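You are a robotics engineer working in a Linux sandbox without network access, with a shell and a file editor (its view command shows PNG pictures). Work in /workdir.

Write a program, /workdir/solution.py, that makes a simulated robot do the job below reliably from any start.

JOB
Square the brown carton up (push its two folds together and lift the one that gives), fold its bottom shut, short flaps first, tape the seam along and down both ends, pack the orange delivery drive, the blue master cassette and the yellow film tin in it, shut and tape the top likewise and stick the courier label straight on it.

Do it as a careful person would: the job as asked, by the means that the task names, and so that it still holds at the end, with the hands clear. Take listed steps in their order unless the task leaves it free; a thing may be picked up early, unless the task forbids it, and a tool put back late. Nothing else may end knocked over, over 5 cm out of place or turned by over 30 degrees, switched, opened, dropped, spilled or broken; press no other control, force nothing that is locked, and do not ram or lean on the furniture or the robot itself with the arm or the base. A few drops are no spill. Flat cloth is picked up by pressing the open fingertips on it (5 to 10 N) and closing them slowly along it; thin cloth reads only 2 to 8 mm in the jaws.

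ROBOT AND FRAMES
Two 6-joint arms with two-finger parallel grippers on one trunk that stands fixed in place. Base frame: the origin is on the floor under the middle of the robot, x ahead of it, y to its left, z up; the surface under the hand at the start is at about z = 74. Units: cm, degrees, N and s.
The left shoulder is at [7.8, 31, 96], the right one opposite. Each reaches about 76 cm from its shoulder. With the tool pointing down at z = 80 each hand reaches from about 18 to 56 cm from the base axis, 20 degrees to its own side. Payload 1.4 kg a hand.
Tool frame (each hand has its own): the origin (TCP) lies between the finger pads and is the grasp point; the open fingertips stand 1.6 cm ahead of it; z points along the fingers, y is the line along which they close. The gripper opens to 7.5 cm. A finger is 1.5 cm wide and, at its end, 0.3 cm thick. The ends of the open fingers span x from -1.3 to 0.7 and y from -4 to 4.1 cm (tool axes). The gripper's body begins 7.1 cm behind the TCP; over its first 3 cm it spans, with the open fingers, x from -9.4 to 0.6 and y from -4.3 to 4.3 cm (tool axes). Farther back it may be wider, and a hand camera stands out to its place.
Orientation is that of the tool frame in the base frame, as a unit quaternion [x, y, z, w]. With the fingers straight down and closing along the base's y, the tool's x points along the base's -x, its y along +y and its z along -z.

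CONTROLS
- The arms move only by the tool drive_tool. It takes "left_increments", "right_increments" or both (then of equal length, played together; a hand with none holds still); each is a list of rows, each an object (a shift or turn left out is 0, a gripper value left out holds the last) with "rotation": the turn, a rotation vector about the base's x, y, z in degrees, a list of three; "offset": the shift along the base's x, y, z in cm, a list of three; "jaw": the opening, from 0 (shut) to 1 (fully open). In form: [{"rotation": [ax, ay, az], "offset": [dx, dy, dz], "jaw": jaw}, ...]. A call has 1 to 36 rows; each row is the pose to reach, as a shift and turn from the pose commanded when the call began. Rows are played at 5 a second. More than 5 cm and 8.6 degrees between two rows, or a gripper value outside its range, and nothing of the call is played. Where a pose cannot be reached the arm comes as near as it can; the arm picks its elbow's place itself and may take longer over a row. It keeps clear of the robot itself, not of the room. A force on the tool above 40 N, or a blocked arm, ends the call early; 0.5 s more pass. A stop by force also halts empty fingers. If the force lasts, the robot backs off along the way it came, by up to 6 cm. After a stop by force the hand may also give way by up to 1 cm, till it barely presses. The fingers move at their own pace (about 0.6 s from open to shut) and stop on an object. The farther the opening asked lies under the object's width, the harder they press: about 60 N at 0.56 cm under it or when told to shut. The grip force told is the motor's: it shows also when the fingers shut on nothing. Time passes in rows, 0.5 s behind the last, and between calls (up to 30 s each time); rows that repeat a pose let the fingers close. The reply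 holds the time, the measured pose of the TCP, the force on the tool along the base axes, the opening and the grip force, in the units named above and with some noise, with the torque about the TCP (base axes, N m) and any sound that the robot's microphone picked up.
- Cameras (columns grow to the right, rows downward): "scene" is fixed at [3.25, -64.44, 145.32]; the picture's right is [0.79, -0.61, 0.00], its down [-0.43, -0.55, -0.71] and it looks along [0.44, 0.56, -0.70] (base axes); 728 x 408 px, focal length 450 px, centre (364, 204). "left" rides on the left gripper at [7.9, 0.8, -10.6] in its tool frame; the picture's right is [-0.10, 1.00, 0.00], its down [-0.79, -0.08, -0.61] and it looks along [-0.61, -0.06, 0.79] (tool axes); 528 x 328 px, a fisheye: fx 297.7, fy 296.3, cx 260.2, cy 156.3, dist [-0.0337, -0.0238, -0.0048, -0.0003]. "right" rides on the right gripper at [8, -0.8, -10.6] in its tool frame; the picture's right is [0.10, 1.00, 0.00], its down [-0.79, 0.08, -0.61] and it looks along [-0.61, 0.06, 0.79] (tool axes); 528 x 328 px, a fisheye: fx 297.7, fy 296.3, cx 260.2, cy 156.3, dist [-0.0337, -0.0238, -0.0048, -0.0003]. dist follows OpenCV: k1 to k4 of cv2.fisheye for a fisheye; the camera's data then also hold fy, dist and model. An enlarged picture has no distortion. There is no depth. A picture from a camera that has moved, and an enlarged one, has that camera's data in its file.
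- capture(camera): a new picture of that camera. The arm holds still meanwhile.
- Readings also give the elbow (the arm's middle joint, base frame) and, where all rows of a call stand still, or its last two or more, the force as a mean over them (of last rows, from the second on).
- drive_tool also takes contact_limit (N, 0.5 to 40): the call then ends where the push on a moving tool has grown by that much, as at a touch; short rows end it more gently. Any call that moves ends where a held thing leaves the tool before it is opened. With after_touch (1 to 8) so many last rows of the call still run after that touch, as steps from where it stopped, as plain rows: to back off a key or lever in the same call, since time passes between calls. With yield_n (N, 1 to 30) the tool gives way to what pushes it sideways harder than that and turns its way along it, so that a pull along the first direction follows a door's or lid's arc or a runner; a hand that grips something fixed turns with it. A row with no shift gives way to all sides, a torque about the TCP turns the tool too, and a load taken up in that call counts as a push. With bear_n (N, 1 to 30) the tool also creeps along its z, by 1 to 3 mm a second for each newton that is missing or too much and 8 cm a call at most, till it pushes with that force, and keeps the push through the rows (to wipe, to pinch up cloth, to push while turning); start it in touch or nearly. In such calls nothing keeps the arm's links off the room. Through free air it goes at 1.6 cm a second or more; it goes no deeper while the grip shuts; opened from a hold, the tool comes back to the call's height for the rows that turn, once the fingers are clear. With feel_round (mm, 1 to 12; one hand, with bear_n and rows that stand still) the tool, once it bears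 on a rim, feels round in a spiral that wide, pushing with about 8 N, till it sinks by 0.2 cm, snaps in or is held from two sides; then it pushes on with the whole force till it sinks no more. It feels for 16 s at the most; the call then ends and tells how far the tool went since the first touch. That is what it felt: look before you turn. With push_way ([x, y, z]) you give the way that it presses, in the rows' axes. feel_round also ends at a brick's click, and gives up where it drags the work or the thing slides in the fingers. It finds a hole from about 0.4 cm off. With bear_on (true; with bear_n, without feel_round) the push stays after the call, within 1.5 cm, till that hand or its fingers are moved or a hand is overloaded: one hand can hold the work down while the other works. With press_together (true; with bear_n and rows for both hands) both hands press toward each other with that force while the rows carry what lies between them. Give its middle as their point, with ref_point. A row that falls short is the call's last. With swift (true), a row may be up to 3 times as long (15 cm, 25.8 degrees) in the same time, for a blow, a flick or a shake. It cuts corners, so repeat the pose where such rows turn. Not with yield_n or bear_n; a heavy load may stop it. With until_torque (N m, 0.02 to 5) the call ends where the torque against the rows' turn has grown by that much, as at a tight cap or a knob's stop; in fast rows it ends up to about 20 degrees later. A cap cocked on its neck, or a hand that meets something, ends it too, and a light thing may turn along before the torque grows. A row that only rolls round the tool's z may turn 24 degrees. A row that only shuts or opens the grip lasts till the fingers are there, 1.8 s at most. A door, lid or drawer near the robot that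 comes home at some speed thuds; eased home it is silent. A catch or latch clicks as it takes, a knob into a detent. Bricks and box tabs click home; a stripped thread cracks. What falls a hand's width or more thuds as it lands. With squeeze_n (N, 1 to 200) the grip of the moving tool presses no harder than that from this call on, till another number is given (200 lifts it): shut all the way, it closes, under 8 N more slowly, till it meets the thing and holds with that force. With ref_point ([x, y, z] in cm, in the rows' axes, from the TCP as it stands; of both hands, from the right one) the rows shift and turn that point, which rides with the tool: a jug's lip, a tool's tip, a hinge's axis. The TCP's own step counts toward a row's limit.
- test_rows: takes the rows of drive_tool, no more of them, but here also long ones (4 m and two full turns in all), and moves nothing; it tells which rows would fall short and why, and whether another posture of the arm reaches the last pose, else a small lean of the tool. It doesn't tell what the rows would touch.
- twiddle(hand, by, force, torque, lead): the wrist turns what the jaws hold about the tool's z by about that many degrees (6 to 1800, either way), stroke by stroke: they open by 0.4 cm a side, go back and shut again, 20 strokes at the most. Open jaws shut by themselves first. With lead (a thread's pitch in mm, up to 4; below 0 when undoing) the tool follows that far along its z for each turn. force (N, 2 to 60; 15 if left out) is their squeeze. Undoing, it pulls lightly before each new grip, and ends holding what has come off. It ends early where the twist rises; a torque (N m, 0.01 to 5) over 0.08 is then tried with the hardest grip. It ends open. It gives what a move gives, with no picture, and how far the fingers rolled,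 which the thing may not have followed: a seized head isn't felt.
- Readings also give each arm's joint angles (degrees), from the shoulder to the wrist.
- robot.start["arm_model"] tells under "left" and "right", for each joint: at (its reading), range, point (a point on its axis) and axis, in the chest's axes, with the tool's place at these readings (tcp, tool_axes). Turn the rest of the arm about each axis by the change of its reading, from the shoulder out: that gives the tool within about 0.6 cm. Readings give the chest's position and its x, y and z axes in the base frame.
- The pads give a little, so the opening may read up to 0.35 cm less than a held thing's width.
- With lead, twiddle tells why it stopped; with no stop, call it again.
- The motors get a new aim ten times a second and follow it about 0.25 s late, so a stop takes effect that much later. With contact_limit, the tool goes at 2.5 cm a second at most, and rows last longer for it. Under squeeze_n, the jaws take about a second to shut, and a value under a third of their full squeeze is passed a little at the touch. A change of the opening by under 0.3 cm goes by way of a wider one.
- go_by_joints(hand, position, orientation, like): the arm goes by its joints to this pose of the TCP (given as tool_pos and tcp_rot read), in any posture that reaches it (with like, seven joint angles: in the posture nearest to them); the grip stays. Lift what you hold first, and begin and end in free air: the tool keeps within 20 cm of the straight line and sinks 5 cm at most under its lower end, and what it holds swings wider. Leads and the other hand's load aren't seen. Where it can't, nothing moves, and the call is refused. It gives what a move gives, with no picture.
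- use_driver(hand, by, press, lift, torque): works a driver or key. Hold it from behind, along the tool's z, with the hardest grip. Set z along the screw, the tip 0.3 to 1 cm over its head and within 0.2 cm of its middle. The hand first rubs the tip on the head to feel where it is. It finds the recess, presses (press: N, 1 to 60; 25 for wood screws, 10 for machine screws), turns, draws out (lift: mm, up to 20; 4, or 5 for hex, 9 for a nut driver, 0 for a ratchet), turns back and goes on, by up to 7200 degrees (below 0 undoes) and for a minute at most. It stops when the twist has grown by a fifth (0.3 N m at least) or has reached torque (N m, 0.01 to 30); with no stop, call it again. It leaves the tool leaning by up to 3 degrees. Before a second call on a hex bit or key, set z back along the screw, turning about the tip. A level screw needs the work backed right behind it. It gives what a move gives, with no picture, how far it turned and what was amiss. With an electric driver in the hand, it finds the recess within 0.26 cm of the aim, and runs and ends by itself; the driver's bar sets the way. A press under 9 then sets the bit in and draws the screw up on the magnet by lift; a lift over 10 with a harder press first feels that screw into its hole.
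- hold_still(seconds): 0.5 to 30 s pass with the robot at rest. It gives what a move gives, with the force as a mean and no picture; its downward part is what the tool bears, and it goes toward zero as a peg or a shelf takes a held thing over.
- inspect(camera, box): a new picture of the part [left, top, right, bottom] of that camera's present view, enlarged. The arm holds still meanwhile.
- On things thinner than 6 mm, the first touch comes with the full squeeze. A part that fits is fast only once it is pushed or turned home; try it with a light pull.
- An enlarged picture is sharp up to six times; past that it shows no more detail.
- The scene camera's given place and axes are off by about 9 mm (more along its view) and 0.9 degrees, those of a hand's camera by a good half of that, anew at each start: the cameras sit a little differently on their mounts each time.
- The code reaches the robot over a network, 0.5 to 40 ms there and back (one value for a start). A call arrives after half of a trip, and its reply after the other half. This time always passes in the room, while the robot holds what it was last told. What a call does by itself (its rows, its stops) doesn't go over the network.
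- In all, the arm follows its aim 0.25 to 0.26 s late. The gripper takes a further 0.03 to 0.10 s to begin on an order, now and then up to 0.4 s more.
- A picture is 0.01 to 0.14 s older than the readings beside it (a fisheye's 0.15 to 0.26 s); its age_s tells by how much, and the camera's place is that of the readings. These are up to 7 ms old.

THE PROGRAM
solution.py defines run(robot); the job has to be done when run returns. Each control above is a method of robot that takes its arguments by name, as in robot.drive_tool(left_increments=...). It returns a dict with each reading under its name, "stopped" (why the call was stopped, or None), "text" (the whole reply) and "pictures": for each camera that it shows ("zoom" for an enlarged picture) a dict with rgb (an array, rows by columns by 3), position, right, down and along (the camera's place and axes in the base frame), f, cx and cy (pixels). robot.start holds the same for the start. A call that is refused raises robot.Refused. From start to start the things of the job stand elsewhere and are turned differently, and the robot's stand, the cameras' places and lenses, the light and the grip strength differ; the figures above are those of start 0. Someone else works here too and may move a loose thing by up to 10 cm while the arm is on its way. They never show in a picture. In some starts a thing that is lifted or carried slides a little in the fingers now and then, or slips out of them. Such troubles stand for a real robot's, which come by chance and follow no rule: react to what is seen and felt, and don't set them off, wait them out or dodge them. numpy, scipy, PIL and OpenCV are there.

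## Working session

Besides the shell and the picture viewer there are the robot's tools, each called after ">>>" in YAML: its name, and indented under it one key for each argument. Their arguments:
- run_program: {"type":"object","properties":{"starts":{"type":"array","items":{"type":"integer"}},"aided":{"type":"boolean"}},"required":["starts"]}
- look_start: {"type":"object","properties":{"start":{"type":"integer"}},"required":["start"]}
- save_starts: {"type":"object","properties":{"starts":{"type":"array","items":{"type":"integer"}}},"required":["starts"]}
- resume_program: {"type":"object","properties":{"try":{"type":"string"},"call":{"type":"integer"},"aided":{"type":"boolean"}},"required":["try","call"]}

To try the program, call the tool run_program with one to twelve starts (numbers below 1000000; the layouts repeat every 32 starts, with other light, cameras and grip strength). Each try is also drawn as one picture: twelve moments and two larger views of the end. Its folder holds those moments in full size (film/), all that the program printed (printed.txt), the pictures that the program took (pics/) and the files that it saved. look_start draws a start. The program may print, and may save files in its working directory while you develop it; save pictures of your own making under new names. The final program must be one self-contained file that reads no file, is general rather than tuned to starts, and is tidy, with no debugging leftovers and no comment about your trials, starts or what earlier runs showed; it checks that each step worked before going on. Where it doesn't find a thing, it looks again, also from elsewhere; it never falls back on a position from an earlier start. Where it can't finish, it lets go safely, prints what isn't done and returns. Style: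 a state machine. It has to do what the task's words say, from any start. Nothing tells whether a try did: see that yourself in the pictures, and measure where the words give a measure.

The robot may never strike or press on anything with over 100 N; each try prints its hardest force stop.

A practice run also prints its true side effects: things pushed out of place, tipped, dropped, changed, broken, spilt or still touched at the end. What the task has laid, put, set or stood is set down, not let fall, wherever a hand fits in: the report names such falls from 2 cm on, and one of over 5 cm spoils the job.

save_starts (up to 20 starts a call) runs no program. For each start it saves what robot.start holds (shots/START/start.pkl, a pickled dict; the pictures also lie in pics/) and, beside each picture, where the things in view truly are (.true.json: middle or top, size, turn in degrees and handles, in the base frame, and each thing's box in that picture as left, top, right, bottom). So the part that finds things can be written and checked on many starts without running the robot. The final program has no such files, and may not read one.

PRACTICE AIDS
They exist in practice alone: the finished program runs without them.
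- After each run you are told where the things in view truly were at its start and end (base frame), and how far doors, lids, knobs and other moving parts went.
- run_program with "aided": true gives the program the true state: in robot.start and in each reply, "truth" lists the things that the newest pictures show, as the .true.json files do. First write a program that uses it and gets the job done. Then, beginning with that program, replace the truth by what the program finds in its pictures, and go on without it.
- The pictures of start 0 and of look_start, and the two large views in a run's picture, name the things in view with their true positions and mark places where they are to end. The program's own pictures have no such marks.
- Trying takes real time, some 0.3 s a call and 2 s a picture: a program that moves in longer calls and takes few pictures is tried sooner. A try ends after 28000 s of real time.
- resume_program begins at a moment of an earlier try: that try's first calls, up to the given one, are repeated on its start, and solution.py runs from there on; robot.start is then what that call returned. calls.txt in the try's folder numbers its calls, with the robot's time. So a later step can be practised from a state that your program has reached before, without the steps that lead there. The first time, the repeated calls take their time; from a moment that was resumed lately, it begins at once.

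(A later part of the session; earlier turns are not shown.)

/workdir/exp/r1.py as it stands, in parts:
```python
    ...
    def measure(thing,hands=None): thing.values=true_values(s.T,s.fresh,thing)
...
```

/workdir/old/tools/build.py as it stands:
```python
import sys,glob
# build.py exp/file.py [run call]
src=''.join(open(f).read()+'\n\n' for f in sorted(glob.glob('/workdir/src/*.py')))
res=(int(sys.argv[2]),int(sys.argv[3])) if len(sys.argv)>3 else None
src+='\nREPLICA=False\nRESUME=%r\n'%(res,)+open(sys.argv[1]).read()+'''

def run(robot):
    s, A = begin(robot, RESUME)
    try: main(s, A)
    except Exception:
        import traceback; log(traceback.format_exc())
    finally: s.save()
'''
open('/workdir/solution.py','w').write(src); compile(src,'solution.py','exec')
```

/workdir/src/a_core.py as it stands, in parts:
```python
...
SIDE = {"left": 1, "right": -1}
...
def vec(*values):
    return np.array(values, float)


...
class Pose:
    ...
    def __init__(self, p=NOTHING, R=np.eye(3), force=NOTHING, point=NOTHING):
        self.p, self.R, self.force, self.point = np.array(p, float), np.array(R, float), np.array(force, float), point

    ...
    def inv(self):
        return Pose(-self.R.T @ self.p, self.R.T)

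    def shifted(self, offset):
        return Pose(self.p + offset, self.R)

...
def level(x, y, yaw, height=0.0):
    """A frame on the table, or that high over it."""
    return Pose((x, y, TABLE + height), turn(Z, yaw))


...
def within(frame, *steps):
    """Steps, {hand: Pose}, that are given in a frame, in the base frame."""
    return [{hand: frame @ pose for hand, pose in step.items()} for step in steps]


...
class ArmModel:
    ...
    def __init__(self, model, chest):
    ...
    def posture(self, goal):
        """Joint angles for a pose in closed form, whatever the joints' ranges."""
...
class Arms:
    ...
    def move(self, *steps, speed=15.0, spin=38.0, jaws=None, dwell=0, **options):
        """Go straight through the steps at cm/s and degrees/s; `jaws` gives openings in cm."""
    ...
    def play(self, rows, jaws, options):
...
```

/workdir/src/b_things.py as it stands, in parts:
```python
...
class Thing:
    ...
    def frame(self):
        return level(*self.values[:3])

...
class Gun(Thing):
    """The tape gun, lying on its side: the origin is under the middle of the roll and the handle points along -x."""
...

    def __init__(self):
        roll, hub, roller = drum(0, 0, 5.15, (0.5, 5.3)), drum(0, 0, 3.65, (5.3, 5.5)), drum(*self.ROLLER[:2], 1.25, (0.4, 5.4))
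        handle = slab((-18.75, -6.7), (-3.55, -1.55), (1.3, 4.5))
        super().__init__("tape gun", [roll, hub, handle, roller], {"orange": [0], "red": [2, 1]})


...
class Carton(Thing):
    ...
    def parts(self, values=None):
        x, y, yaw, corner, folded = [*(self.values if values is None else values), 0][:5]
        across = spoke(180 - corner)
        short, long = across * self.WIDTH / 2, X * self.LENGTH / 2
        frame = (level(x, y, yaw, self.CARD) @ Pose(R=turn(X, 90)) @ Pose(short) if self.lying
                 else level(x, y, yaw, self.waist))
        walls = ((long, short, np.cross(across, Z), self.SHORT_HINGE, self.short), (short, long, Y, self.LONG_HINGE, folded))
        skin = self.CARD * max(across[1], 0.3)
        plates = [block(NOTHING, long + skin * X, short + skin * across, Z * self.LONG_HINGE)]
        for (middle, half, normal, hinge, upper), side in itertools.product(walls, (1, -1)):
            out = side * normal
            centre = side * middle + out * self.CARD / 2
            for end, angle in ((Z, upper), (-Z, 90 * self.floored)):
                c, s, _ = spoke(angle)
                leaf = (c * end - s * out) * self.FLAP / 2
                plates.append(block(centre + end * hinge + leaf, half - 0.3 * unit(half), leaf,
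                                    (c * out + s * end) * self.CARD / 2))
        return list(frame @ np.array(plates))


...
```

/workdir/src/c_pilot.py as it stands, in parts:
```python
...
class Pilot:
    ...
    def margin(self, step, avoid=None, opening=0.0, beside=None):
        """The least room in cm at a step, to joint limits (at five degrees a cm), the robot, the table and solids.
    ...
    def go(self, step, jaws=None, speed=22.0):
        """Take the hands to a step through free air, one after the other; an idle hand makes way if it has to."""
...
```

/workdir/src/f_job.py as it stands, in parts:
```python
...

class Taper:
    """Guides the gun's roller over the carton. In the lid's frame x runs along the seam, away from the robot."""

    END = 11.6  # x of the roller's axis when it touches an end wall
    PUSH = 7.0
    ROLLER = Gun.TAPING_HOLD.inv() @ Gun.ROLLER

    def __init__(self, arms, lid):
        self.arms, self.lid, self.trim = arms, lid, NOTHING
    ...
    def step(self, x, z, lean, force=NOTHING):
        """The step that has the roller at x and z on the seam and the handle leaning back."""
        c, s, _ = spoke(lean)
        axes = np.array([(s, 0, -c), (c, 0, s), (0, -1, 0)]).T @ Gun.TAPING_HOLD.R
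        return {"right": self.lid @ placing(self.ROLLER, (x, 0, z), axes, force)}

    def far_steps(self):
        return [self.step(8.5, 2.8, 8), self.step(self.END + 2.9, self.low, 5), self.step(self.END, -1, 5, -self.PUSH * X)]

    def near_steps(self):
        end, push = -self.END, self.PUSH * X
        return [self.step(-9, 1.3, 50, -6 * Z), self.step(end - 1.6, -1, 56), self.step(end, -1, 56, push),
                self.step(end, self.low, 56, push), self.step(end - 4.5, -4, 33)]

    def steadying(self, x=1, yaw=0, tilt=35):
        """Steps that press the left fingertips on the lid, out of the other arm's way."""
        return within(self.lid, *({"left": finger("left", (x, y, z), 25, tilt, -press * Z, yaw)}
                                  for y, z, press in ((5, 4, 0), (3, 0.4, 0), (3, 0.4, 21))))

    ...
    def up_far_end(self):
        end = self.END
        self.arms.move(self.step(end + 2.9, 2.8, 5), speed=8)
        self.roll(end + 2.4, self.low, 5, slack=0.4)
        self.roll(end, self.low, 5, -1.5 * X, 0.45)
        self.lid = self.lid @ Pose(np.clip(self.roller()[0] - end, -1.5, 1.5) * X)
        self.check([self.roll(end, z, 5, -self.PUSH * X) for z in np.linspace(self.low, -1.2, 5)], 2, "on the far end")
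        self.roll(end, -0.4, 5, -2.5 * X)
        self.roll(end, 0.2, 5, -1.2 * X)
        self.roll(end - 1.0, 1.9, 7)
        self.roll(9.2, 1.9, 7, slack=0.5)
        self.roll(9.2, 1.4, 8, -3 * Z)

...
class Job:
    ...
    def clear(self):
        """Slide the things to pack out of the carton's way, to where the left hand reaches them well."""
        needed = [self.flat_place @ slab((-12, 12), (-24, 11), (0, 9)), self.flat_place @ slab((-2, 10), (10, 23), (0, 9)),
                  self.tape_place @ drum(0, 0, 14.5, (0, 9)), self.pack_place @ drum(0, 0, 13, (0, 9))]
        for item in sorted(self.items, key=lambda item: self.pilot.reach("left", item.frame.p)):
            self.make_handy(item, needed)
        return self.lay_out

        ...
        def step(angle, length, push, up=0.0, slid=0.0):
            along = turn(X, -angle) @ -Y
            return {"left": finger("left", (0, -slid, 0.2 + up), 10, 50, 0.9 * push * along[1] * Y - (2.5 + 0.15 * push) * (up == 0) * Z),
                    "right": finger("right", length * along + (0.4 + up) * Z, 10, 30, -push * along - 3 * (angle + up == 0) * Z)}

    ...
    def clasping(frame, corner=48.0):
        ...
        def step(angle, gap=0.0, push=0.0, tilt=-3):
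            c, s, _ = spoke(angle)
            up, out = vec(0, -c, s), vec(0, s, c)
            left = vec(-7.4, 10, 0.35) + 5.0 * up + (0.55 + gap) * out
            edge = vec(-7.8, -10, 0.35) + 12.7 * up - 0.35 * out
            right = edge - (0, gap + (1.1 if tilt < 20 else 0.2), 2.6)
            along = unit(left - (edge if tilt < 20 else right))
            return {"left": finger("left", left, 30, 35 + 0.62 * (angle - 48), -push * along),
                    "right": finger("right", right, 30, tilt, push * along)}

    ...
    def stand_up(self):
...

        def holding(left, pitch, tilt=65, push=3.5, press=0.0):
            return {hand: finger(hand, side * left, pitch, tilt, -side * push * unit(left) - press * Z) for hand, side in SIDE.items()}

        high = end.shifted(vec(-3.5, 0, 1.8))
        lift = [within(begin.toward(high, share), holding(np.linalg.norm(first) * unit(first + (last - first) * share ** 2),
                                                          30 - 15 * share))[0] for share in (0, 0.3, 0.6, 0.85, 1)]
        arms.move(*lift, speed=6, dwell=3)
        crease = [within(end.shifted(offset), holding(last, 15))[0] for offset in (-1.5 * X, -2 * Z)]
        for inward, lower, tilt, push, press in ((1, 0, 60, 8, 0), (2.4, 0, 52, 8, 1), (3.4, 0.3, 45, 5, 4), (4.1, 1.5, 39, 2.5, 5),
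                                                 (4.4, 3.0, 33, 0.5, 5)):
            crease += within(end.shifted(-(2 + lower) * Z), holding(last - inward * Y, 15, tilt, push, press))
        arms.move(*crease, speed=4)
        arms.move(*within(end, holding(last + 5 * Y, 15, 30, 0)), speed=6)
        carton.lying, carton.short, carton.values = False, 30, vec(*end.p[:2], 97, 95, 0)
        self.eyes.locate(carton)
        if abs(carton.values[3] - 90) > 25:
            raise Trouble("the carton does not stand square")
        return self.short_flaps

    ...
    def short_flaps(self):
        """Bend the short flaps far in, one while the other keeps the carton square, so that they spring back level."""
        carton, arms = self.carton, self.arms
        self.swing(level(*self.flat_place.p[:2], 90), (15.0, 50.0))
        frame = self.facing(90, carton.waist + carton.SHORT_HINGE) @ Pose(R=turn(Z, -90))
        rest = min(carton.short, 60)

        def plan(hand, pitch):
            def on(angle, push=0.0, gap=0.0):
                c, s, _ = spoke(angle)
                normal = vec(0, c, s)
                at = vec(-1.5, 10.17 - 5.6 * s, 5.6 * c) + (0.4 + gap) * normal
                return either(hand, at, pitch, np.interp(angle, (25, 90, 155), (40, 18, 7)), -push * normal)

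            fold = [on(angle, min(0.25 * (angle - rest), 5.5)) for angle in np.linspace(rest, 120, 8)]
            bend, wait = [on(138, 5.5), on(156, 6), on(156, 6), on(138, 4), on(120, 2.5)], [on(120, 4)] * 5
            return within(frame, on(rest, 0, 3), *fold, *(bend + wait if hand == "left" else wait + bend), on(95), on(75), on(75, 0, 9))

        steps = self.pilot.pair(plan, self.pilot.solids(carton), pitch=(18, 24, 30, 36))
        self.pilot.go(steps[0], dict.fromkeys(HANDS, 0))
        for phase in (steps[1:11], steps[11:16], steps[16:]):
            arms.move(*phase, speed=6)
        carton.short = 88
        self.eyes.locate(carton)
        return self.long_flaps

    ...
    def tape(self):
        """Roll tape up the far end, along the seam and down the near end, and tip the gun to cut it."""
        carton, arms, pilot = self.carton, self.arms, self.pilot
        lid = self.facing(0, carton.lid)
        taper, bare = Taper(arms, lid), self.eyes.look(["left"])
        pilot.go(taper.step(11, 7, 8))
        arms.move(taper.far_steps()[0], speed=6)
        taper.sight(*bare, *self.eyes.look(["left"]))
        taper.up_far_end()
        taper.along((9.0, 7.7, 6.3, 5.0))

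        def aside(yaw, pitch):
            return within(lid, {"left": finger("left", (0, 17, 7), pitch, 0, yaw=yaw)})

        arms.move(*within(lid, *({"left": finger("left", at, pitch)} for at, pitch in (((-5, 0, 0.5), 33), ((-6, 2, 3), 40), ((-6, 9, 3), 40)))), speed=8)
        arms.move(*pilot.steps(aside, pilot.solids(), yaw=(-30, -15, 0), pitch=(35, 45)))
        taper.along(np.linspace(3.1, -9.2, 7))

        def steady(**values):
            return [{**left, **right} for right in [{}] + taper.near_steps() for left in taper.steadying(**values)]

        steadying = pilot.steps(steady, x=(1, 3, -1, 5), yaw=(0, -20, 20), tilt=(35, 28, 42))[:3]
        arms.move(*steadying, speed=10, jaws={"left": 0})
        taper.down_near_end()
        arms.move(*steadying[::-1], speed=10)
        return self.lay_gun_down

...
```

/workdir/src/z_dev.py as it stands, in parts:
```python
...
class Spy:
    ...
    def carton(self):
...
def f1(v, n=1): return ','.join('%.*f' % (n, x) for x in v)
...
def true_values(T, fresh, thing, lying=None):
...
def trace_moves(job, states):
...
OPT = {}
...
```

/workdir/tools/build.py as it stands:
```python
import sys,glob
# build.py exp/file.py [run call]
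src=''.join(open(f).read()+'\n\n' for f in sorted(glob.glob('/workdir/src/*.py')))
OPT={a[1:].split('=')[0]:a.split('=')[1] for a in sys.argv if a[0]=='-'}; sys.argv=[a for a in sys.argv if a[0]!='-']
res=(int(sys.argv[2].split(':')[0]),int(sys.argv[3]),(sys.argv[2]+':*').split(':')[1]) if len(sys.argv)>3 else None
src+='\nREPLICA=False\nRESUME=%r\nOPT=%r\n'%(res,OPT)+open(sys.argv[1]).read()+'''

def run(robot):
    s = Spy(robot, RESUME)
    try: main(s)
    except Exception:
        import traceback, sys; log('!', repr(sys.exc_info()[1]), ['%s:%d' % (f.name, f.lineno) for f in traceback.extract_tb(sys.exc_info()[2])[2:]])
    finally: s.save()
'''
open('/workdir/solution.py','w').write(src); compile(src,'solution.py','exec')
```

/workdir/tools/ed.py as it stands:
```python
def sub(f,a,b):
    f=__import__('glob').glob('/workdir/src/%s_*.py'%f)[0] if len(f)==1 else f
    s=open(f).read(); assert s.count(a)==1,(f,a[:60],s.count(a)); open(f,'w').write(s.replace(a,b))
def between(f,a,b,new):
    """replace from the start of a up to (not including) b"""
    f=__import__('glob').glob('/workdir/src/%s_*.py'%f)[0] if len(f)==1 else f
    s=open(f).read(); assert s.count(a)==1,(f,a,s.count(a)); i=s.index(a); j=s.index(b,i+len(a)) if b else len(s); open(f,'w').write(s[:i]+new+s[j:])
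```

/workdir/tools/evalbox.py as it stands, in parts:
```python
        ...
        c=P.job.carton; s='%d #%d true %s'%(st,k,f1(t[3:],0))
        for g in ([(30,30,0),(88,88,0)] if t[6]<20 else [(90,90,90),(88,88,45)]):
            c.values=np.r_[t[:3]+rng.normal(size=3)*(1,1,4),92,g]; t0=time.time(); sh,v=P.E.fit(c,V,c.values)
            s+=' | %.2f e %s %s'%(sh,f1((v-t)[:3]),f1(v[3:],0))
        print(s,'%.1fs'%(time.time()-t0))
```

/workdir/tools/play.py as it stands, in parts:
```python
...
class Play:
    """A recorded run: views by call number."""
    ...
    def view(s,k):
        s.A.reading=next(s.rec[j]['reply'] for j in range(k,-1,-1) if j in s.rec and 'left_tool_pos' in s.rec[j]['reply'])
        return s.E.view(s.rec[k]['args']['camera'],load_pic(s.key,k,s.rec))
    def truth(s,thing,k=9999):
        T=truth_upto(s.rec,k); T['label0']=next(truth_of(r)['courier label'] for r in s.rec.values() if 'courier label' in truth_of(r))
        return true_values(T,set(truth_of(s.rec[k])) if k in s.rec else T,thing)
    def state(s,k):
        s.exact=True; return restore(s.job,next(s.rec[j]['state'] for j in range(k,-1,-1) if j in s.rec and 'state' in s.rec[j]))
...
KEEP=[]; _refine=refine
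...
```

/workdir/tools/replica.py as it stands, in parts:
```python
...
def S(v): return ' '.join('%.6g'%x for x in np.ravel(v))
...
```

```bash
cd /workdir && python3 - <<'E'
import sys; sys.path.insert(0,'tools')
from ed import *
sub('tools/evalbox.py',"for g in ([(30,30,0),(88,88,0)] if t[6]<20 else [(90,90,90),(88,88,45)]):","c.short=88\n        for g in (0,45,90):")
sub('tools/evalbox.py',"s+=' | %.2f e %s %s'%(sh,f1((v-t)[:3]),f1(v[3:],0))","s+=' | %.2f %s %s'%(sh,f1((v-t)[:3]) if sh>.6 else '',f1(v[3:],0))")
E
python3 tools/evalbox.py "[(68,4),(67,2)]" 2>&1 | tail -12; cat exp/r1.py; cat > tmp/d1.py <<'E'
exec(open('/workdir/tools/play.py').read())
P=Play(68,10); P.state(max(k for k in P.rec if k<90 and 'state' in P.rec[k])); tin=P.job.items[1]
for k in (49,76,93,100):
    V=P.view(k); v=P.truth(tin,k); tin.values=v+(1.5,-1,0); ok=P.E.measure(tin,[V]); print(k,ok,'%.2f'%max(x[2] for x in KEEP),f1(tin.values-v)); KEEP.clear()
E
python3 tmp/d1.py
```

```text
4 #220 true 134,-0 | 0.53  136,11 | 0.52  136,11 | 0.53  136,11 0.4s
2 #144 true 98,-2 | 0.76 0.1,-0.1,0.1 98,1 | 0.77 0.1,-0.1,0.1 98,2 | 0.76 0.1,-0.1,0.1 98,1 0.3s
2 #156 true 93,-1 | 0.79 0.1,-0.1,-0.0 93,0 | 0.89 0.1,-0.2,-0.0 93,-1 | 0.56  93,93 0.3s
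2 #170 true 93,-1 | 0.86 0.2,0.0,-0.5 94,-3 | 0.88 0.2,0.1,-0.5 93,-2 | 0.56  92,97 0.4s
2 #265 true 93,91 | 0.68 0.0,0.2,-0.4 92,37 | 0.82 0.5,-0.4,-0.2 98,101 | 0.87 0.0,-0.0,-0.2 92,86 0.3s
2 #278 true 87,1 | 0.81 0.2,-0.0,0.3 87,0 | 0.82 0.2,-0.0,0.3 87,0 | 0.83 0.2,-0.0,0.2 87,0 0.3s
2 #292 true 87,1 | 0.76 0.4,0.3,-0.3 84,-1 | 0.77 0.4,0.3,-0.3 84,-1 | 0.75 0.4,0.3,-0.2 84,-1 0.3s
2 #339 true 87,1 | 0.75 0.4,0.3,-0.3 84,-1 | 0.76 0.4,0.3,-0.3 84,-2 | 0.74 0.3,0.3,-0.3 84,-1 0.3s
2 #363 true 87,1 | 0.74 0.4,0.4,0.0 84,-1 | 0.73 0.3,0.4,0.0 84,-0 | 0.73 0.3,0.4,0.1 84,-0 0.3s
2 #376 true 87,-1 | 0.82 0.2,0.2,-0.1 84,-1 | 0.86 0.3,0.2,-0.2 84,-2 | 0.38  82,92 0.3s
2 #390 true 87,-1 | 0.80 0.1,-0.1,0.1 88,-1 | 0.80 0.1,-0.1,0.1 88,-1 | 0.47  88,90 0.2s
2 #473 true 87,90 | 0.81 -0.0,-0.2,-0.2 87,108 | 0.79 0.0,-0.2,-0.2 87,84 | 0.81 0.0,-0.2,-0.2 87,107 0.3s
def main(s):
    job=Job(s); E=job.eyes; R=s._r; lay=R.lay; m=R.m
    def measure(thing,hands=None): thing.values=true_values(s.T,s.fresh,thing)
    def survey(*a):
        for t in all_things(job): measure(t)
        E.front=lay['table'][0]
    sh=R.T0.get('yellow t-shirt',{}).get('centre',[lay['table'][0]+26,56.3])
    def bare(p): return np.min([p[...,0]-lay['table'][0],lay['table'][0]+41-p[...,0],np.maximum(sh[1]-10-p[...,1],sh[0]-14-p[...,0])],0)
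    E.measure,E.survey,E.bare_table=measure,survey,bare
    trace_moves(job,OPT.get('t','').split(','))
    def drag(item,way):
        b=m.body(TRUE_NAME[item.name]); R.d.qpos[m.jnt_qposadr[b.jntadr[0]]:][:2]=way[-1][:2]/100; s.hold_still(seconds=.1); measure(item)
    job.drag=drag
    tape=job.tape
    def square_up():
        c=job.carton; R.put(c.frame@Pose(.4*Z,turn(X,90))@Pose(6.5*spoke(132)),48); s.hold_still(seconds=.1); measure(c); E.locate(c); return job.stand_up
    job.square_up=square_up
    def taped():
        for w in('left','right','front','back'):
            j=w+(' top flap' if job.carton.floored else ' bottom flap')
            if w in('front','back'): m.joint(j).range[:]=(1.555,1.575)
        q=R.d.joint('left wall').qpos[0]; m.joint('left wall').range[:]=(q-.01,q+.01)
        return tape()
    job.tape=taped
    def until(job,name):
        if name=='plan': log('  flat',f1(job.flat_place.p[:2]),'tape',f1(job.tape_place.p[:2]),'%.0f'%heading(job.tape_place.R[:,0]),'pack',f1(job.pack_place.p[:2]),'%.0f'%heading(job.pack_place.R[:,0]))
        if name=='clear': log('  ',[f1(t.values[:2],0) for t in job.items])
        if name=='pack':
            B,_=true_box(s.T); log('  ',[f1(B.inv()@s.T[TRUE_NAME[t.name]]['centre'])+' t%.0f'%s.T[TRUE_NAME[t.name]]['tilt'] for t in job.items if t not in job.unpacked])
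        if name in OPT.get('v','').split(','): snap(s,true_box(s.T)[0].p,25)
        return name==OPT.get('u')
    drive(job,job.survey,until); log('! done t%.0f n%d'%(job.arms.reading['t'],s.n))
49 True 0.80 0.3,-0.1,55.9
76 True 0.61 0.2,-0.6,-9.6
93 True 0.55 0.3,-0.1,-1.5
100 True 0.68 0.5,0.6,-0.3
```

```bash
cd /workdir && python3 - <<'E'
import sys; sys.path.insert(0,'tools')
from ed import *
sub('b',"self.LONG_HINGE, folded))","self.LONG_HINGE, min(folded, 92)))")
sub('exp/r1.py',"def measure(thing,hands=None): thing.values=true_values(s.T,s.fresh,thing)","def measure(thing,hands=None): thing.values=true_values(s.T,s.fresh,thing); return True\n    E.look=lambda c:[None]; Taper.sight=lambda *a:None; Taper.check=staticmethod(lambda *a:None)")
E
cat tools/rrun.py | head -30; timeout 550 python3 tools/rrun.py exp/r1.py 0 4 -t=stand_up 2>&1 | cut -c1-170 | grep -v ROOM | head -70
```

```text
# rrun.py exp.py start[:seed[:err]] ... [-q] [k=v]
import sys; exec(open('/workdir/tools/replica.py').read())
os.chdir('/workdir/tmp'); quiet='-q' in sys.argv; PAR={a.split('=')[0]:float(a.split('=')[1]) for a in sys.argv if '=' in a and a[0]!='-'}; OPT={a[1:].split('=')[0]:a.split('=')[1] for a in sys.argv if '=' in a and a[0]=='-'}
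OUT=[]
def log(*a): OUT.append(' '.join(str(x) for x in a))
def snap(s,c,cm=22,az=-150,el=25):
    if not quiet: s._r.view(c,az,el,span=cm*1.2)
RESUME=None; REPLICA=True
exec(compile(open('/workdir/'+sys.argv[1]).read(),sys.argv[1],'exec'))
def one(a):
    OUT.clear(); v=a.split(':'); R=Replica(int(v[0]),int(v[1]) if len(v)>1 else 0,float(v[2]) if len(v)>2 else float(len(v)>1),**PAR)
    s=Spy(R)
    try: main(s)
    except Exception as e:
        import traceback; log('!',repr(e),['%s:%d'%(f.name,f.lineno) for f in traceback.extract_tb(sys.exc_info()[2])[3:]])
    if R.frames: mont(R.frames,'/workdir/tmp/a.png',cols=min(4,len(R.frames)))
    return '\n'.join(['== %s %s'%(a,' '.join('%s %.3g'%kv for kv in R.P.items()))]+OUT) if not quiet else a+' '+' ; '.join(l.strip() for l in OUT if l.startswith('!') or 'stopped' in l or ('-h' in sys.argv and 'HIT' in l) or 'ROOM' in l)
import multiprocessing as mp
with mp.Pool(2) as p:
    for o in p.imap(one,[a for a in sys.argv[2:] if a[0].isdigit()]): print(o,flush=True)
== 0 mu 1.15 tor 0.001 fr 1.15 crease 1.02 mass 0.07 mut 0.425
#5 t8 == survey cpu1  box 36.2,-21.7,74.6 y-31 r0 p90 th2
#5 t8 == plan cpu0  box 36.2,-21.7,74.6 y-31 r0 p90 th2
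  flat 42.0,-5.0 tape 44.0,-5.0 -28 pack 38.0,3.0 60
#11 t13 == clear cpu2  box 36.2,-21.7,74.6 y-31 r0 p90 th2
   ['34,41', '46,44', '50,35']
  #16 HIT gun_heel|right top flap 0.8
#18 t27 == lay_out cpu2 R[-8.4,18.3,-14.4] F-0,-1,-0 w7.5|  box 41.9,-12.3,74.6 y-5 r0 p90 th2
#21 t29 == square_up cpu0 L[11.4,17.6,-12.3] F0,-0,-0 w7.5| R[-9.3,17.7,-13.9] F-0,-1,-0 w7.5|  box 42.0,-10.4,79.0 y-5 r0 p90 th45
#24 t40 stand L[10.0,-0.6,-8.0] F-5,-2,0 w-0.1| R[-10.3,2.8,-7.5] F3,0,0 w-0.1|  box 42.6,-5.5,81.2 y-10 r-2 p89 th88 bot 7/6/1/0
#25 t44 stand L[10.8,0.0,2.6] F-4,-0,-0 w-0.1| R[-9.8,-2.6,2.9] F3,1,0 w-0.1|  box 37.3,-5.5,89.1 y5 r-6 p-180 th83 bot 7/4/0/0
#26 t48 stand L[6.0,-0.1,0.2] F-4,0,-8 w-0.1| R[-8.5,-2.4,1.1] F6,-2,-11 w-0.1|  box 41.3,-4.1,85.4 y10 r0 p-180 th93 bot 87/56/0/0 top 0/0/0/2
#27 t50 stand L[13.9,-1.6,4.5] F1,0,1 w-0.1| R[-16.0,2.7,4.5] F-1,1,1 w-0.1|  box 42.2,-3.8,85.4 y17 r0 p-180 th84 bot 46/24/-2/0
#29 t54 == stand_up cpu3 L[14.7,9.2,8.2] F0,0,0 w7.5| R[-6.7,17.7,8.3] F-0,-0,-1 w7.5|  box 42.2,-3.8,85.4 y17 r0 p-180 th84 bot 45/24/-2/0
#36 t69 == short_flaps cpu2 L[15.4,9.4,8.3] F0,0,0 w7.5| R[-4.2,11.0,7.3] F-0,0,-0 w7.5|  box 42.3,-3.6,85.4 y16 r-0 p-180 th87 bot 87/87/0/0
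#52 t97 == long_flaps cpu4 L[-4.5,0.0,0.4] F0,0,-22 w3.6| R[-0.2,-9.8,5.8] F-0,-2,1 w-0.1|  box 44.3,-5.0,85.4 y62 r-0 p-180 th87 bot 89/90/90/90
#67 t118 == take_gun cpu3 L[-4.5,0.0,0.4] F0,0,-22 w3.6|  true 28.1,-25.5,-4.0 a92|  box 44.4,-4.9,85.4 y62 r-0 p-180 th87 bot 89/90/90/90
  #68 stopped: force stop right q[  7.  36.  25.  67.  54. -20.]
! Trouble('force stop right q[  7.  36.  25.  67.  54. -20.]') ['taped:24', 'tape:623', '_logged_go:194', 'go:148', 'move:192', 'move:161', 'move:269', 'play:285']
== 4 mu 1.15 tor 0.001 fr 1.15 crease 1.02 mass 0.07 mut 0.425
#5 t8 == survey cpu1 L[14.4,8.7,8.8] F0,1,0 w7.5|  box 46.4,-7.4,74.6 y4 r0 p90 th2
#5 t8 == plan cpu0 L[14.4,8.7,8.8] F0,1,0 w7.5|  box 46.4,-7.4,74.6 y4 r0 p90 th2
  flat 44.0,-3.0 tape 44.0,-5.0 -28 pack 43.0,8.0 60
#11 t13 == clear cpu1  box 46.4,-7.4,74.6 y4 r0 p90 th2
   ['40,47', '49,41', '50,31']
#18 t25 == lay_out cpu1  box 45.5,-8.9,74.6 y1 r0 p90 th2
#21 t27 == square_up cpu0 L[11.8,17.6,-12.0] F0,-0,-0 w7.5| R[-9.6,14.4,-17.1] F0,-0,0 w7.5|  box 45.4,-6.9,79.0 y1 r0 p90 th45
#24 t37 stand L[10.1,-0.6,-8.0] F-5,-3,0 w-0.1| R[-10.3,2.8,-7.5] F3,0,0 w-0.1|  box 45.5,-2.0,81.2 y-4 r-2 p89 th89 bot 6/6/1/0
#25 t41 stand L[10.7,0.2,2.6] F-4,-0,0 w-0.1| R[-9.7,-2.3,3.0] F2,1,1 w-0.1|  box 39.4,-3.4,89.0 y5 r-6 p179 th83 bot 8/4/0/0
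#26 t45 stand L[6.0,-0.3,0.1] F-4,0,-8 w-0.1| R[-8.6,-2.4,1.1] F6,-2,-11 w-0.1|  box 43.1,-2.1,85.4 y10 r0 p-180 th92 bot 88/53/0/0 top 0/0/-1/2
#27 t47 stand L[13.9,-1.7,4.5] F1,0,1 w-0.1| R[-16.1,2.5,4.4] F-1,1,1 w-0.1|  box 44.0,-1.8,85.4 y16 r0 p-180 th84 bot 46/22/-2/0
#29 t51 == stand_up cpu3 L[14.1,10.0,8.2] F0,0,0 w7.5| R[-7.0,17.4,8.3] F-0,-0,-0 w7.5|  box 44.0,-1.8,85.4 y16 r0 p-180 th84 bot 46/22/-2/0
#37 t68 == short_flaps cpu2 L[14.7,10.4,8.2] F0,0,0 w7.5| R[-4.3,11.1,7.2] F-0,0,0 w7.5|  box 44.0,-1.5,85.4 y15 r-0 p-180 th87 bot 87/87/0/0
#53 t96 == long_flaps cpu3 L[-4.5,0.0,0.4] F0,0,-22 w3.6| R[-0.2,-9.8,5.8] F-0,-2,1 w-0.1|  box 44.3,-5.0,85.4 y62 r-0 p180 th87 bot 89/90/90/90
#68 t117 == take_gun cpu2 L[-4.6,0.0,0.4] F0,0,-22 w3.6|  true 36.3,-12.8,-3.8 a95|  box 44.3,-5.0,85.4 y62 r-0 p-180 th87 bot 89/89/90/90
  #68 LACK 10 tape right
  #69 stopped: force stop right q[ 4. 37. 24. 68. 54. -8.]
! Trouble('force stop right q[ 4. 37. 24. 68. 54. -8.]') ['taped:24', 'tape:623', '_logged_go:194', 'go:148', 'move:192', 'move:161', 'move:269', 'play:285']
```

```bash
cd /workdir && cat > tmp/m1.py <<'E'
exec(open('/workdir/tools/play.py').read())
P=Play(68,4); J=P.job; A=J.arms; pl=J.pilot
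A.load['right']=(Gun.WEIGHT,Gun.TAPING_HOLD.inv()@Gun.MIDDLE); pl.cargo['right']=np.column_stack([Gun.TAPING_HOLD.inv() @ [(0, 0, 2.9), Gun.ROLLER, (-17.5, -2.5, 2.9)], (6.0, 3.0, 2.0)])
for x,y,yaw in ((42,-3,-28),(44,-5,-28),(44,-3,-33),(46,-3,-28),(48,-3,-28),(48,-9,-28),(50,-9,-28)):
  for h in (16.4,10.1):
    t=Taper(A,level(x,y,yaw,h)); S=[t.step(11,7,8),t.step(10,5.5,20)]+t.far_steps()+[{**t.steadying()[-1],**s} for s in t.near_steps()]
    print(x,y,yaw,h,f1([pl.margin(s) for s in S]),'J3',f1([A.model['right'].posture(s['right'])[2] for s in S[:5]],0))
E
python3 tmp/m1.py; timeout 550 python3 tools/rrun.py exp/r1.py 4 -t=stand_up+ -u=stand_up 2>&1 | cut -c1-170 | sed 's/w-0.1//g' | tail -11 | head -8
```

```text
42 -3 -28 16.4 -0.3,2.7,3.0,3.3,3.1,2.3,-0.9,1.5,1.5,2.3 J3 38,75,68,70,67
42 -3 -28 10.1 3.1,2.6,2.9,3.3,3.1,2.3,-0.9,1.4,1.4,2.4 J3 68,93,86,83,84
44 -5 -28 16.4 -4.0,2.8,3.1,3.4,3.3,2.1,1.6,2.3,2.5,2.1 J3 19,71,62,63,60
44 -5 -28 10.1 3.2,2.7,3.0,3.4,3.2,2.3,1.6,2.6,2.8,2.2 J3 62,90,82,76,78
44 -3 -33 16.4 -0.6,2.8,3.0,3.3,3.1,0.5,1.0,1.7,2.9,0.6 J3 36,72,66,70,66
44 -3 -33 10.1 3.1,2.7,2.9,3.3,3.1,1.9,1.0,2.9,3.1,2.1 J3 67,91,85,83,83
46 -3 -28 16.4 -5.5,3.0,2.5,2.5,2.1,2.2,2.2,2.5,2.6,2.3 J3 19,63,52,52,49
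46 -3 -28 10.1 2.5,2.9,3.1,3.5,3.3,2.4,2.2,2.7,2.9,2.4 J3 52,83,74,67,70
48 -3 -28 16.4 -6.9,3.2,0.3,-0.2,-0.8,2.0,2.0,2.0,2.0,2.0 J3 19,56,41,38,34
48 -3 -28 10.1 0.2,3.0,3.3,3.7,3.5,2.2,2.8,2.7,2.9,2.2 J3 40,78,67,58,61
48 -9 -28 16.4 -6.6,3.0,1.2,-0.0,-0.3,-2.5,-2.5,-2.5,-2.5,-2.5 J3 19,61,45,39,37
48 -9 -28 10.1 0.9,2.9,3.2,3.6,3.4,1.5,1.5,1.5,1.5,1.5 J3 44,82,70,59,63
50 -9 -28 16.4 -8.0,2.8,-2.0,-4.5,-4.4,-5.2,-5.2,-5.2,-5.2,-5.2 J3 19,53,30,19,19
50 -9 -28 10.1 -3.1,3.0,3.4,1.5,2.9,-3.0,-3.0,-3.0,-3.0,-3.0 J3 24,76,62,47,53
#35 t49 stand L[10.8,0.1,2.7] F-4,-0,0 | R[-9.7,-2.4,3.0] F2,1,1 |  box 39.4,-3.4,89.0 y5 r-6 p179 th83 bot 8/4/0/0
#36 t50 stand L[10.5,0.6,2.8] F-4,-1,1 | R[-9.8,-2.0,2.9] F3,0,1 |  box 41.5,-3.3,87.2 y6 r-5 p176 th83 bot 9/5/0/0
#37 t52 stand L[10.2,-0.1,3.2] F-3,-1,-1 | R[-10.0,-2.5,2.5] F4,0,-0 |  box 42.6,-3.4,85.9 y6 r-3 p-180 th85 bot 9/6/0/0
#38 t53 stand L[8.6,-0.1,2.8] F-7,-1,-1 | R[-9.7,-2.4,2.5] F8,1,-0 |  box 42.7,-2.7,85.9 y7 r-3 p-180 th90 bot 30/11/0/0
#39 t54 stand L[7.2,-0.3,2.5] F-8,-1,-2 | R[-9.8,-2.4,2.1] F9,1,-1 |  box 42.7,-2.2,85.5 y9 r-0 p180 th94 bot 47/14/0/0
#40 t54 stand L[6.6,-0.3,2.0] F-6,-0,-4 | R[-9.8,-2.4,2.0] F9,-0,-5 |  box 42.9,-2.1,85.4 y10 r-0 p-180 th93 bot 59/16/0/0
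#41 t55 stand L[6.1,-0.3,1.1] F-5,0,-7 | R[-9.3,-2.4,1.7] F8,-1,-9 |  box 43.0,-2.0,85.4 y10 r-0 p-180 th92 bot 72/30/0/0 top 0/0/0/1
#42 t56 stand L[5.9,-0.2,0.1] F-4,0,-8 | R[-8.6,-2.4,1.2] F5,-2,-11 |  box 43.1,-1.9,85.4 y10 r0 p-180 th92 bot 87/51/0/0 top 0/0/-1/3
```

```bash
cd /workdir && cat > tmp/e3.py <<'E'
import sys; sys.path.insert(0,'tools')
from ed import *
between('f','''        crease = [within(end.shifted(offset)''','''        arms.move(*crease, speed=4)''','''        crease = within(end, holding(last, 15))
        for inward, lower, tilt, push, press in CREASE:
            crease += within(end.shifted(-lower * Z), holding(last - inward * Y, 15, tilt, push, press))
''')
sub('f','class Taper:','CREASE = ((0, 0.8, 62, 8, 0), (1.2, 1.2, 57, 9, 0), (2.2, 2.5, 49, 7, 3), (3.0, 3.3, 41, 4, 5), (3.5, 4.5, 33, 1, 5))\n\n\nclass Taper:')
sub('f','''        return [self.step(8.5, 2.8, 8), self''','''        return [self.step(10, 5.5, 20), self.step(8.5, 2.8, 8), self''')
sub('f','''        pilot.go(taper.step(11, 7, 8))
        arms.move(taper.far_steps()[0], speed=6)''','''        pilot.go(taper.far_steps()[0])
        arms.move(taper.far_steps()[1], speed=6)''')
sub('f','''        rest = min(carton.short, 60)

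        def plan(hand, pitch):
''','''        pushed = np.clip((frame.p - self.flat_place.p)[1], -2.5, 2.5) * (carton.short == carton.CREASED)

        def plan(hand, pitch):
            rest = min(carton.short + 11 * SIDE[hand] * pushed, 50)  # in creasing, the carton went toward the flap that gave more

''')
sub('f',"carton.lying, carton.short, carton.values = False, 30,","carton.lying, carton.short, carton.values = False, carton.CREASED,")
sub('b',"    def __init__(self):\n        super().__init__(\"carton\"","    CREASED = 28.0  # the short flaps' angle once they hold the carton square\n\n    def __init__(self):\n        super().__init__(\"carton\"")
sub('exp/r1.py',"    trace_moves(job","""    global CREASE
    CREASE={'A':((0,2,65,3.5,0),(1.2,2.04,57,4.7,1.4),(2.25,2.5,49,3.8,2.6),(3.03,3.32,41,2.5,3.5),(3.45,4.4,33,.9,3.9)),
            'C':((0,.8,62,9,0),(1.6,1.0,57,10,0),(2.4,2.5,49,8,3),(3.0,3.3,41,5,5),(3.5,4.5,33,1,5))}.get(OPT.get('c'),CREASE)
    trace_moves(job""")
E
python3 tmp/e3.py; for c in A B C; do echo $c; timeout 190 python3 tools/rrun.py exp/r1.py 4:1 4:2 4:3 4:4 4:5 4:6 -c=$c -u=short_flaps 2>&1 | grep -E '== (stand|short)|!' | sed -E 's/.*== ([a-z_]+).*box/\1/' | paste - - | cut -c1-150; done
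```

```text
A
stand_up 44.3,-2.5,85.4 y13 r0 p-180 th81 bot 31/21/-2/0	short_flaps 44.4,-2.4,85.4 y12 r0 p-180 th87 bot 90/89/0/0
! done t65 n36	! Trouble('force stop right q[ 16. -29.  71. -57.  90.  -1.]') ['lay_out:368', 'move:161', 'move:269', 'play:285']
stand_up 44.0,-2.0,85.4 y14 r0 p-180 th80 bot 29/4/-3/0	short_flaps 43.9,-1.9,85.4 y13 r-0 p-180 th87 bot 85/86/0/0
! done t65 n36	stand_up 47.4,-2.8,85.4 y7 r0 p-180 th79 bot 25/0/-2/0
short_flaps 47.5,-2.4,85.4 y5 r0 p-180 th87 bot 87/86/0/0	! done t65 n36
stand_up 47.9,-2.8,85.4 y9 r0 p-180 th80 bot 26/0/-2/0	short_flaps 48.1,-2.1,85.4 y7 r-0 p-180 th87 bot 83/88/0/0
! done t63 n48	stand_up 44.6,-2.9,85.4 y12 r0 p-180 th71 bot 16/10/-3/0
short_flaps 43.6,-4.5,85.4 y21 r-0 p-180 th77 bot 16/29/-1/-4	! done t65 n36
B
stand_up 44.4,-1.7,85.4 y13 r0 p-180 th83 bot 30/15/-1/0	short_flaps 44.4,-1.5,85.4 y14 r0 p-180 th87 bot 89/88/0/0
! done t66 n36	! Trouble('force stop right q[ 16. -29.  71. -57.  90.  -1.]') ['lay_out:368', 'move:161', 'move:269', 'play:285']
stand_up 43.6,-1.3,85.4 y11 r0 p-180 th83 bot 41/2/-3/0	short_flaps 43.4,-1.0,85.4 y11 r-0 p-180 th87 bot 85/86/0/0
! done t65 n36	stand_up 44.8,-3.1,85.4 y3 r0 p-180 th81 bot 14/7/0/0
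short_flaps 44.9,-3.1,85.4 y1 r0 p-180 th87 bot 89/86/0/0	! done t65 n36
stand_up 46.8,-2.9,85.4 y3 r0 p-180 th79 bot 22/6/-1/0	short_flaps 46.9,-2.6,85.4 y1 r-0 p-180 th87 bot 84/87/0/0
! done t63 n48	stand_up 43.8,-2.6,85.4 y12 r0 p-180 th74 bot 24/14/-4/-1
short_flaps 44.6,-2.9,85.4 y12 r-0 p180 th87 bot 91/90/0/0 top 0/0/0/1	! done t65 n36
C
stand_up 44.5,-1.7,85.4 y14 r0 p-180 th83 bot 31/17/-1/0	short_flaps 44.5,-1.7,85.4 y14 r0 p-180 th87 bot 89/88/0/0
! done t65 n36	! Trouble('force stop right q[ 16. -29.  71. -57.  90.  -1.]') ['lay_out:368', 'move:161', 'move:269', 'play:285']
stand_up 43.5,-1.2,85.4 y12 r0 p-180 th83 bot 41/3/-2/0	short_flaps 43.4,-1.0,85.4 y12 r-0 p-180 th87 bot 86/86/0/0
! done t65 n36	stand_up 44.2,-3.1,85.4 y3 r0 p-180 th81 bot 11/8/0/0
short_flaps 44.2,-3.1,85.4 y2 r0 p-180 th87 bot 89/87/0/0	! done t65 n36
stand_up 47.1,-3.3,85.4 y3 r0 p-180 th80 bot 22/13/-1/0	short_flaps 47.3,-3.1,85.4 y1 r0 p-180 th87 bot 85/87/0/0
! done t63 n48	stand_up 43.7,-2.6,85.4 y13 r0 p-180 th75 bot 25/16/-4/-1
short_flaps 44.1,-2.9,85.4 y11 r-0 p-180 th87 bot 91/90/0/0	! done t65 n36
```

```bash
cd /workdir && sed -i 's/vec(-7.4, 10, 0.35)/vec(-7.7, 10, 0.35)/; s/vec(-7.8, -10, 0.35)/vec(-8.6, -10, 0.35)/' src/f_job.py; for c in A B; do echo $c; timeout 190 python3 tools/rrun.py exp/r1.py 4 4:1 4:3 4:4 4:5 4:6 -c=$c -u=stand_up -t=stand_up 2>&1 | grep -E '^#[0-9]+ t[0-9]+ stand' | sed -E 's/.*L\[[^,]*,[^,]*,([^]]*)\].*R\[[^,]*,[^,]*,([^]]*)\].* (th[0-9]+) bot ([-0-9]+\/[-0-9]+).*/\1 \2 \3 \4/' | paste - - - - | cut -c1-150; done; timeout 100 python3 tools/rrun.py exp/r1.py 4:2 -u=lay_out -t=lay_out+ -h | tail -8 | cut -c1-150
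```

```text
A
-8.2 -8.4 th87 6/7	3.1 3.5 th82 8/6	1.9 1.3 th87 60/61	4.4 4.4 th81 28/29
-8.5 -8.4 th87 7/7	3.6 3.9 th83 9/6	1.9 1.1 th88 64/70	4.5 4.5 th82 30/35
-8.2 -8.3 th85 7/7	3.0 3.4 th81 8/6	2.1 1.5 th86 57/56	4.5 4.5 th80 25/25
-8.1 -8.5 th89 6/7	2.5 3.0 th87 6/6	1.5 2.1 th91 62/38	4.5 4.5 th80 29/13
-8.1 -8.3 th89 6/7	-7.6 -7.7 th87 6/6	1.4 2.2 th90 60/39	4.4 4.4 th80 28/13
-8.7 -9.1 th68 5/4	-9.7 -8.6 th67 5/4	-1.3 -1.7 th41 2/2	4.6 4.6 th42 2/2
B
-8.2 -8.4 th87 6/7	3.1 3.5 th82 8/6	1.6 1.5 th93 67/55	4.5 4.4 th82 32/23
-8.5 -8.4 th87 7/7	3.6 3.9 th83 9/6	1.4 1.5 th93 73/63	4.6 4.5 th83 36/29
-8.2 -8.3 th85 7/7	3.0 3.4 th81 8/6	1.1 1.4 th92 73/57	4.5 4.5 th82 36/25
-8.1 -8.5 th89 6/7	2.5 3.0 th87 6/6	1.6 1.5 th94 60/57	4.5 4.5 th81 27/25
-8.1 -8.3 th89 6/7	-7.6 -7.7 th87 6/6	1.5 1.5 th91 59/59	4.4 4.4 th82 27/28
-8.7 -9.1 th68 5/4	-9.7 -8.6 th67 5/4	-8.5 -7.8 th75 41/41	4.6 4.6 th70 15/15
#32 t8 lay_o L[11.7,0.6,-0.5] F1,-6,1 w-0.1| R[-10.8,0.8,-0.4] F1,-5,-2 w-0.1|  box 46.7,-10.9,74.4 y13 r0 p90 th0 bot -4/5/4/-5 top 0/2/0/-2
#33 t9 lay_o L[11.7,0.6,-0.5] F1,-6,1 w-0.1| R[-10.8,0.8,-0.4] F1,-5,-3 w-0.1|  box 46.3,-10.6,74.4 y10 r0 p90 th0 bot -4/5/4/-5 top 0/2/0/-2
#34 t10 lay_o L[11.8,0.6,-0.5] F1,-6,1 w-0.1| R[-10.7,0.8,-0.4] F1,-5,-3 w-0.1|  box 45.7,-10.3,74.4 y6 r0 p90 th0 bot -4/5/4/-5 top 0/2/0/-2
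#35 t10 lay_o L[11.8,0.6,-0.5] F1,-6,1 w-0.1| R[-10.7,0.8,-0.6] F1,-5,-3 w-0.1|  box 45.1,-10.1,74.4 y3 r0 p90 th0 bot -4/5/4/-5 top 0/2/0/-2
#36 t11 lay_o L[11.8,0.6,-0.5] F-1,-2,1 w-0.1| R[-10.7,0.9,-0.5] F1,-2,-1 w-0.1|  box 45.1,-10.1,74.6 y3 r0 p89 th1 bot -4/5/4/-5 top 3/2/-3/-2
#37 t12 lay_o L[11.7,3.5,-0.4] F0,1,-0 w-0.1| R[-10.6,3.6,-1.3] F0,1,-0 w-0.1|  box 45.0,-10.1,75.1 y2 r-0 p87 th4 bot -3/7/4/-7 top 6/2/-6/-2
#39 t15 == lay_out cpu3  box 45.0,-10.1,75.1 y2 r-0 p87 th5 bot -3/7/4/-7 top 6/2/-6/-2
! done t15 n39WARNING: Nan, Inf or huge value in QACC at DOF 16. The simulation is unstable. Time = 28.1180.
```

```bash
cd /workdir && cat > tmp/e4.py <<'E'
import sys; sys.path.insert(0,'tools')
from ed import *
sub('f','vec(-7.7, 10, 0.35)','vec(-7.5, 10, 0.35)'); sub('f','vec(-8.6, -10, 0.35)','vec(-8.2, -10, 0.35)')
between('f','CREASE = (','class Taper','')
sub('f',"in CREASE:","""in ((0, 0.8, 62, 8, 0), (1.2, 1.2, 57, 9, 0), (2.2, 2.5, 49, 7, 3),
                                                 (3.0, 3.3, 41, 4, 5), (3.5, 4.8, 33, 1, 5)):""")
between('exp/r1.py','    global CREASE','    trace_moves','')
E
python3 tmp/e4.py; timeout 400 python3 tools/rrun.py exp/r1.py 4 2>&1 | sed -E 's/ [LR]\[[^|]*\|//g' | tail -22 | cut -c1-130; python3 tools/build.py exp/a2.py -r=2
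```

```text
== 4 mu 1.15 tor 0.001 fr 1.15 crease 1.02 mass 0.07 mut 0.425
#5 t8 == survey cpu1  box 46.4,-7.4,74.6 y4 r0 p90 th2
#5 t8 == plan cpu0  box 46.4,-7.4,74.6 y4 r0 p90 th2
  flat 44.0,-3.0 tape 44.0,-5.0 -28 pack 43.0,8.0 60
#11 t13 == clear cpu1  box 46.4,-7.4,74.6 y4 r0 p90 th2
   ['40,47', '49,41', '50,31']
#18 t25 == lay_out cpu1  box 45.5,-8.9,74.6 y1 r0 p90 th2
#21 t27 == square_up cpu0  box 45.4,-6.9,79.0 y1 r0 p90 th45
#29 t50 == stand_up cpu3  box 44.1,-2.1,85.4 y14 r0 p-180 th82 bot 34/19/-2/0
#36 t65 == short_flaps cpu2  box 44.1,-2.1,85.4 y13 r0 p-180 th87 bot 88/88/0/0
#52 t93 == long_flaps cpu3  box 44.3,-5.0,85.4 y62 r-0 p-180 th87 bot 90/90/90/90
  ROOM -8.9 take_gun.plan {'yaw': 3.0, 'nearer': 0}
#67 t115 == take_gun cpu2  true 36.4,-12.8,-3.8 a95|  box 44.3,-5.0,85.4 y62 r-0 p-180 th87 bot 90/90/90/90
  #67 LACK 8 tape right
  #70 stopped: force stop right q[ 10.  43.  21.  63.  49. -36.]
! Trouble('force stop right q[ 10.  43.  21.  63.  49. -36.]') ['taped:24', 'tape:628', 'up_far_end:78', 'move:161', 'move:269', '
```

```bash
cd /workdir && cat > tmp/e5.py <<'E'
import sys; sys.path.insert(0,'tools')
from ed import *
between('f','        return [self.step(10, 5.5, 20)','    def near_steps','''        end = self.END
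        return [self.step(10, 5.5, 20), self.step(8.5, 2.8, 8), self.step(end + 2.9, 2.2, 18), self.step(end + 2.9, self.low, 5),
                self.step(end, -1, 5, -self.PUSH * X)]

''')
sub('f',"self.arms.move(self.step(end + 2.9, 2.8, 5), speed=8)","self.arms.move(self.far_steps()[2], speed=8)")
E
python3 tmp/e5.py; timeout 400 python3 tools/rrun.py exp/r1.py 4 2>&1 | sed -E 's/ [LR]\[[^|]*\|//g' | tail -n +13 | cut -c1-130; python3 tools/build.py exp/a2.py -r=2
```

```text
#67 t115 == take_gun cpu3  true 36.4,-12.8,-3.8 a95|  box 44.3,-5.0,85.4 y62 r-0 p-180 th87 bot 90/90/90/90
  #67 LACK 8 tape right
  #114 HIT gun_nose|left wall 2.6
  #115 HIT gun_nose|left wall 5.3
  #116 HIT gun_nose|left wall 3.9
  #117 HIT gun_nose|left wall 3.7
  #118 HIT gun_nose|left wall 3.7
  #119 HIT gun_nose|left wall 5.4
  #120 HIT gun_nose|left wall 4.7
  #121 HIT gun_nose|left wall 4.7
  #122 HIT gun_nose|left wall 4.8
  #123 HIT gun_nose|left wall 6.8
  #124 HIT gun_nose|left wall 5.8
  #125 HIT gun_nose|left wall 5.9
  #126 HIT gun_nose|left wall 9.5
  #127 HIT gun_nose|left wall 5.3
  #128 HIT gun_nose|left wall 4.2
  #129 HIT gun_nose|left wall 5.1
  #130 HIT gun_nose|left wall 5.7
  #131 HIT gun_nose|left wall 2.1
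#132 t186 == taped cpu9  true -16.2,0.5,-3.2 a33|  box 44.7,-5.1,85.4 y63 r-0 p-180 th87 bot 89/89/86/86
  #133 LACK 14 put_back right
#140 t207 == lay_gun_down cpu3  box 44.7,-5.1,85.4 y63 r-0 p-180 th87 bot 89/89/86/86
  #141 LACK 3 turn_over right
#147 t228 == turn_over cpu5  box 45.8,-5.1,79.3 y-89 r0 p3 th87 bot 89/89/86/86
  #166 HIT front top flap|left_j5 0.1
  #167 HIT front top flap|left_j5 0.2
  #168 HIT front top flap|left_j5 0.1
#171 t271 == pack cpu5  box 43.1,7.5,79.3 y-31 r-0 p3 th87 bot 89/89/86/86
   ['3.5,-1.5,-3.3 t6']
  #181 HIT left_cam|right top flap 2.8
  #182 HIT left_cam|right top flap 3.0
  #183 HIT left_cam|right top flap 3.0
#186 t298 == pack cpu4  box 43.1,7.5,79.3 y-31 r0 p3 th87 bot 89/89/87/87
   ['3.4,-1.5,-3.3 t6', '-6.1,-1.4,-3.2 t3']
#201 t323 == pack cpu2  box 43.1,7.5,79.3 y-31 r0 p3 th87 bot 89/89/87/87
   ['3.4,-1.5,-3.3 t6', '-6.1,-1.4,-3.2 t3', '0.6,-1.2,-1.7 t6']
  #204 HIT back top flap|left_body 6.1
  #205 HIT back top flap|left_body 2.1
#208 t340 == short_flaps cpu2  box 43.2,7.6,79.3 y-30 r0 p3 th87 bot 89/89/87/87 top 86/88/0/0
#224 t370 == long_flaps cpu3  box 45.0,-4.0,79.0 y-117 r0 p-0 th88 bot 89/89/89/89 top 89/90/90/89
#230 t381 == take_gun cpu1  true 36.4,-14.8,2.7 a94|  box 44.9,-4.0,79.0 y-117 r0 p-0 th88 bot 89/89/89/89 top 89/90/90/89
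  #270 HIT gun_nose|right wall 0.7
  #271 HIT gun_nose|right wall 2.3
  #272 HIT gun_nose|right wall 2.3
  #273 HIT gun_nose|right wall 6.3
  #274 HIT gun_nose|right wall 6.3
  #275 HIT gun_nose|right wall 4.9
  #276 HIT gun_nose|right wall 5.3
  #277 HIT gun_nose|right wall 5.8
  #278 HIT gun_nose|right wall 7.7
  #279 HIT gun_nose|right wall 6.3
  #280 HIT gun_nose|right wall 6.6
  #281 HIT gun_nose|right wall 6.9
  #282 HIT gun_nose|right wall 7.7
  #283 HIT gun_nose|right wall 6.4
  #284 HIT gun_nose|right wall 5.7
  #285 HIT gun_nose|right wall 6.0, gun_nose|right top flap 4.3
  #286 HIT gun_nose|right wall 2.4, gun_nose|right top flap 2.4
#287 t446 == taped cpu8  true -16.0,-0.3,-3.4 a33|  box 45.0,-4.3,79.3 y-118 r-0 p3 th87 bot 89/89/87/87 top 89/89/86/86
  #288 LACK 10 put_back right
#295 t467 == lay_gun_down cpu3  box 45.0,-4.3,79.3 y-118 r-0 p3 th87 bot 89/89/87/87 top 89/89/86/86
#300 t477 == take_label cpu1  box 45.0,-4.3,79.3 y-118 r-0 p3 th87 bot 89/89/87/87 top 89/89/86/86
#311 t501 == stick_label cpu2  box 45.0,-4.3,79.3 y-118 r-0 p3 th87 bot 89/89/87/87 top 89/89/86/86
#323 t517 == tidy cpu1  box 45.0,-4.3,79.3 y-118 r-0 p3 th87 bot 89/89/87/87 top 89/89/86/86
! done t517 n323
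```

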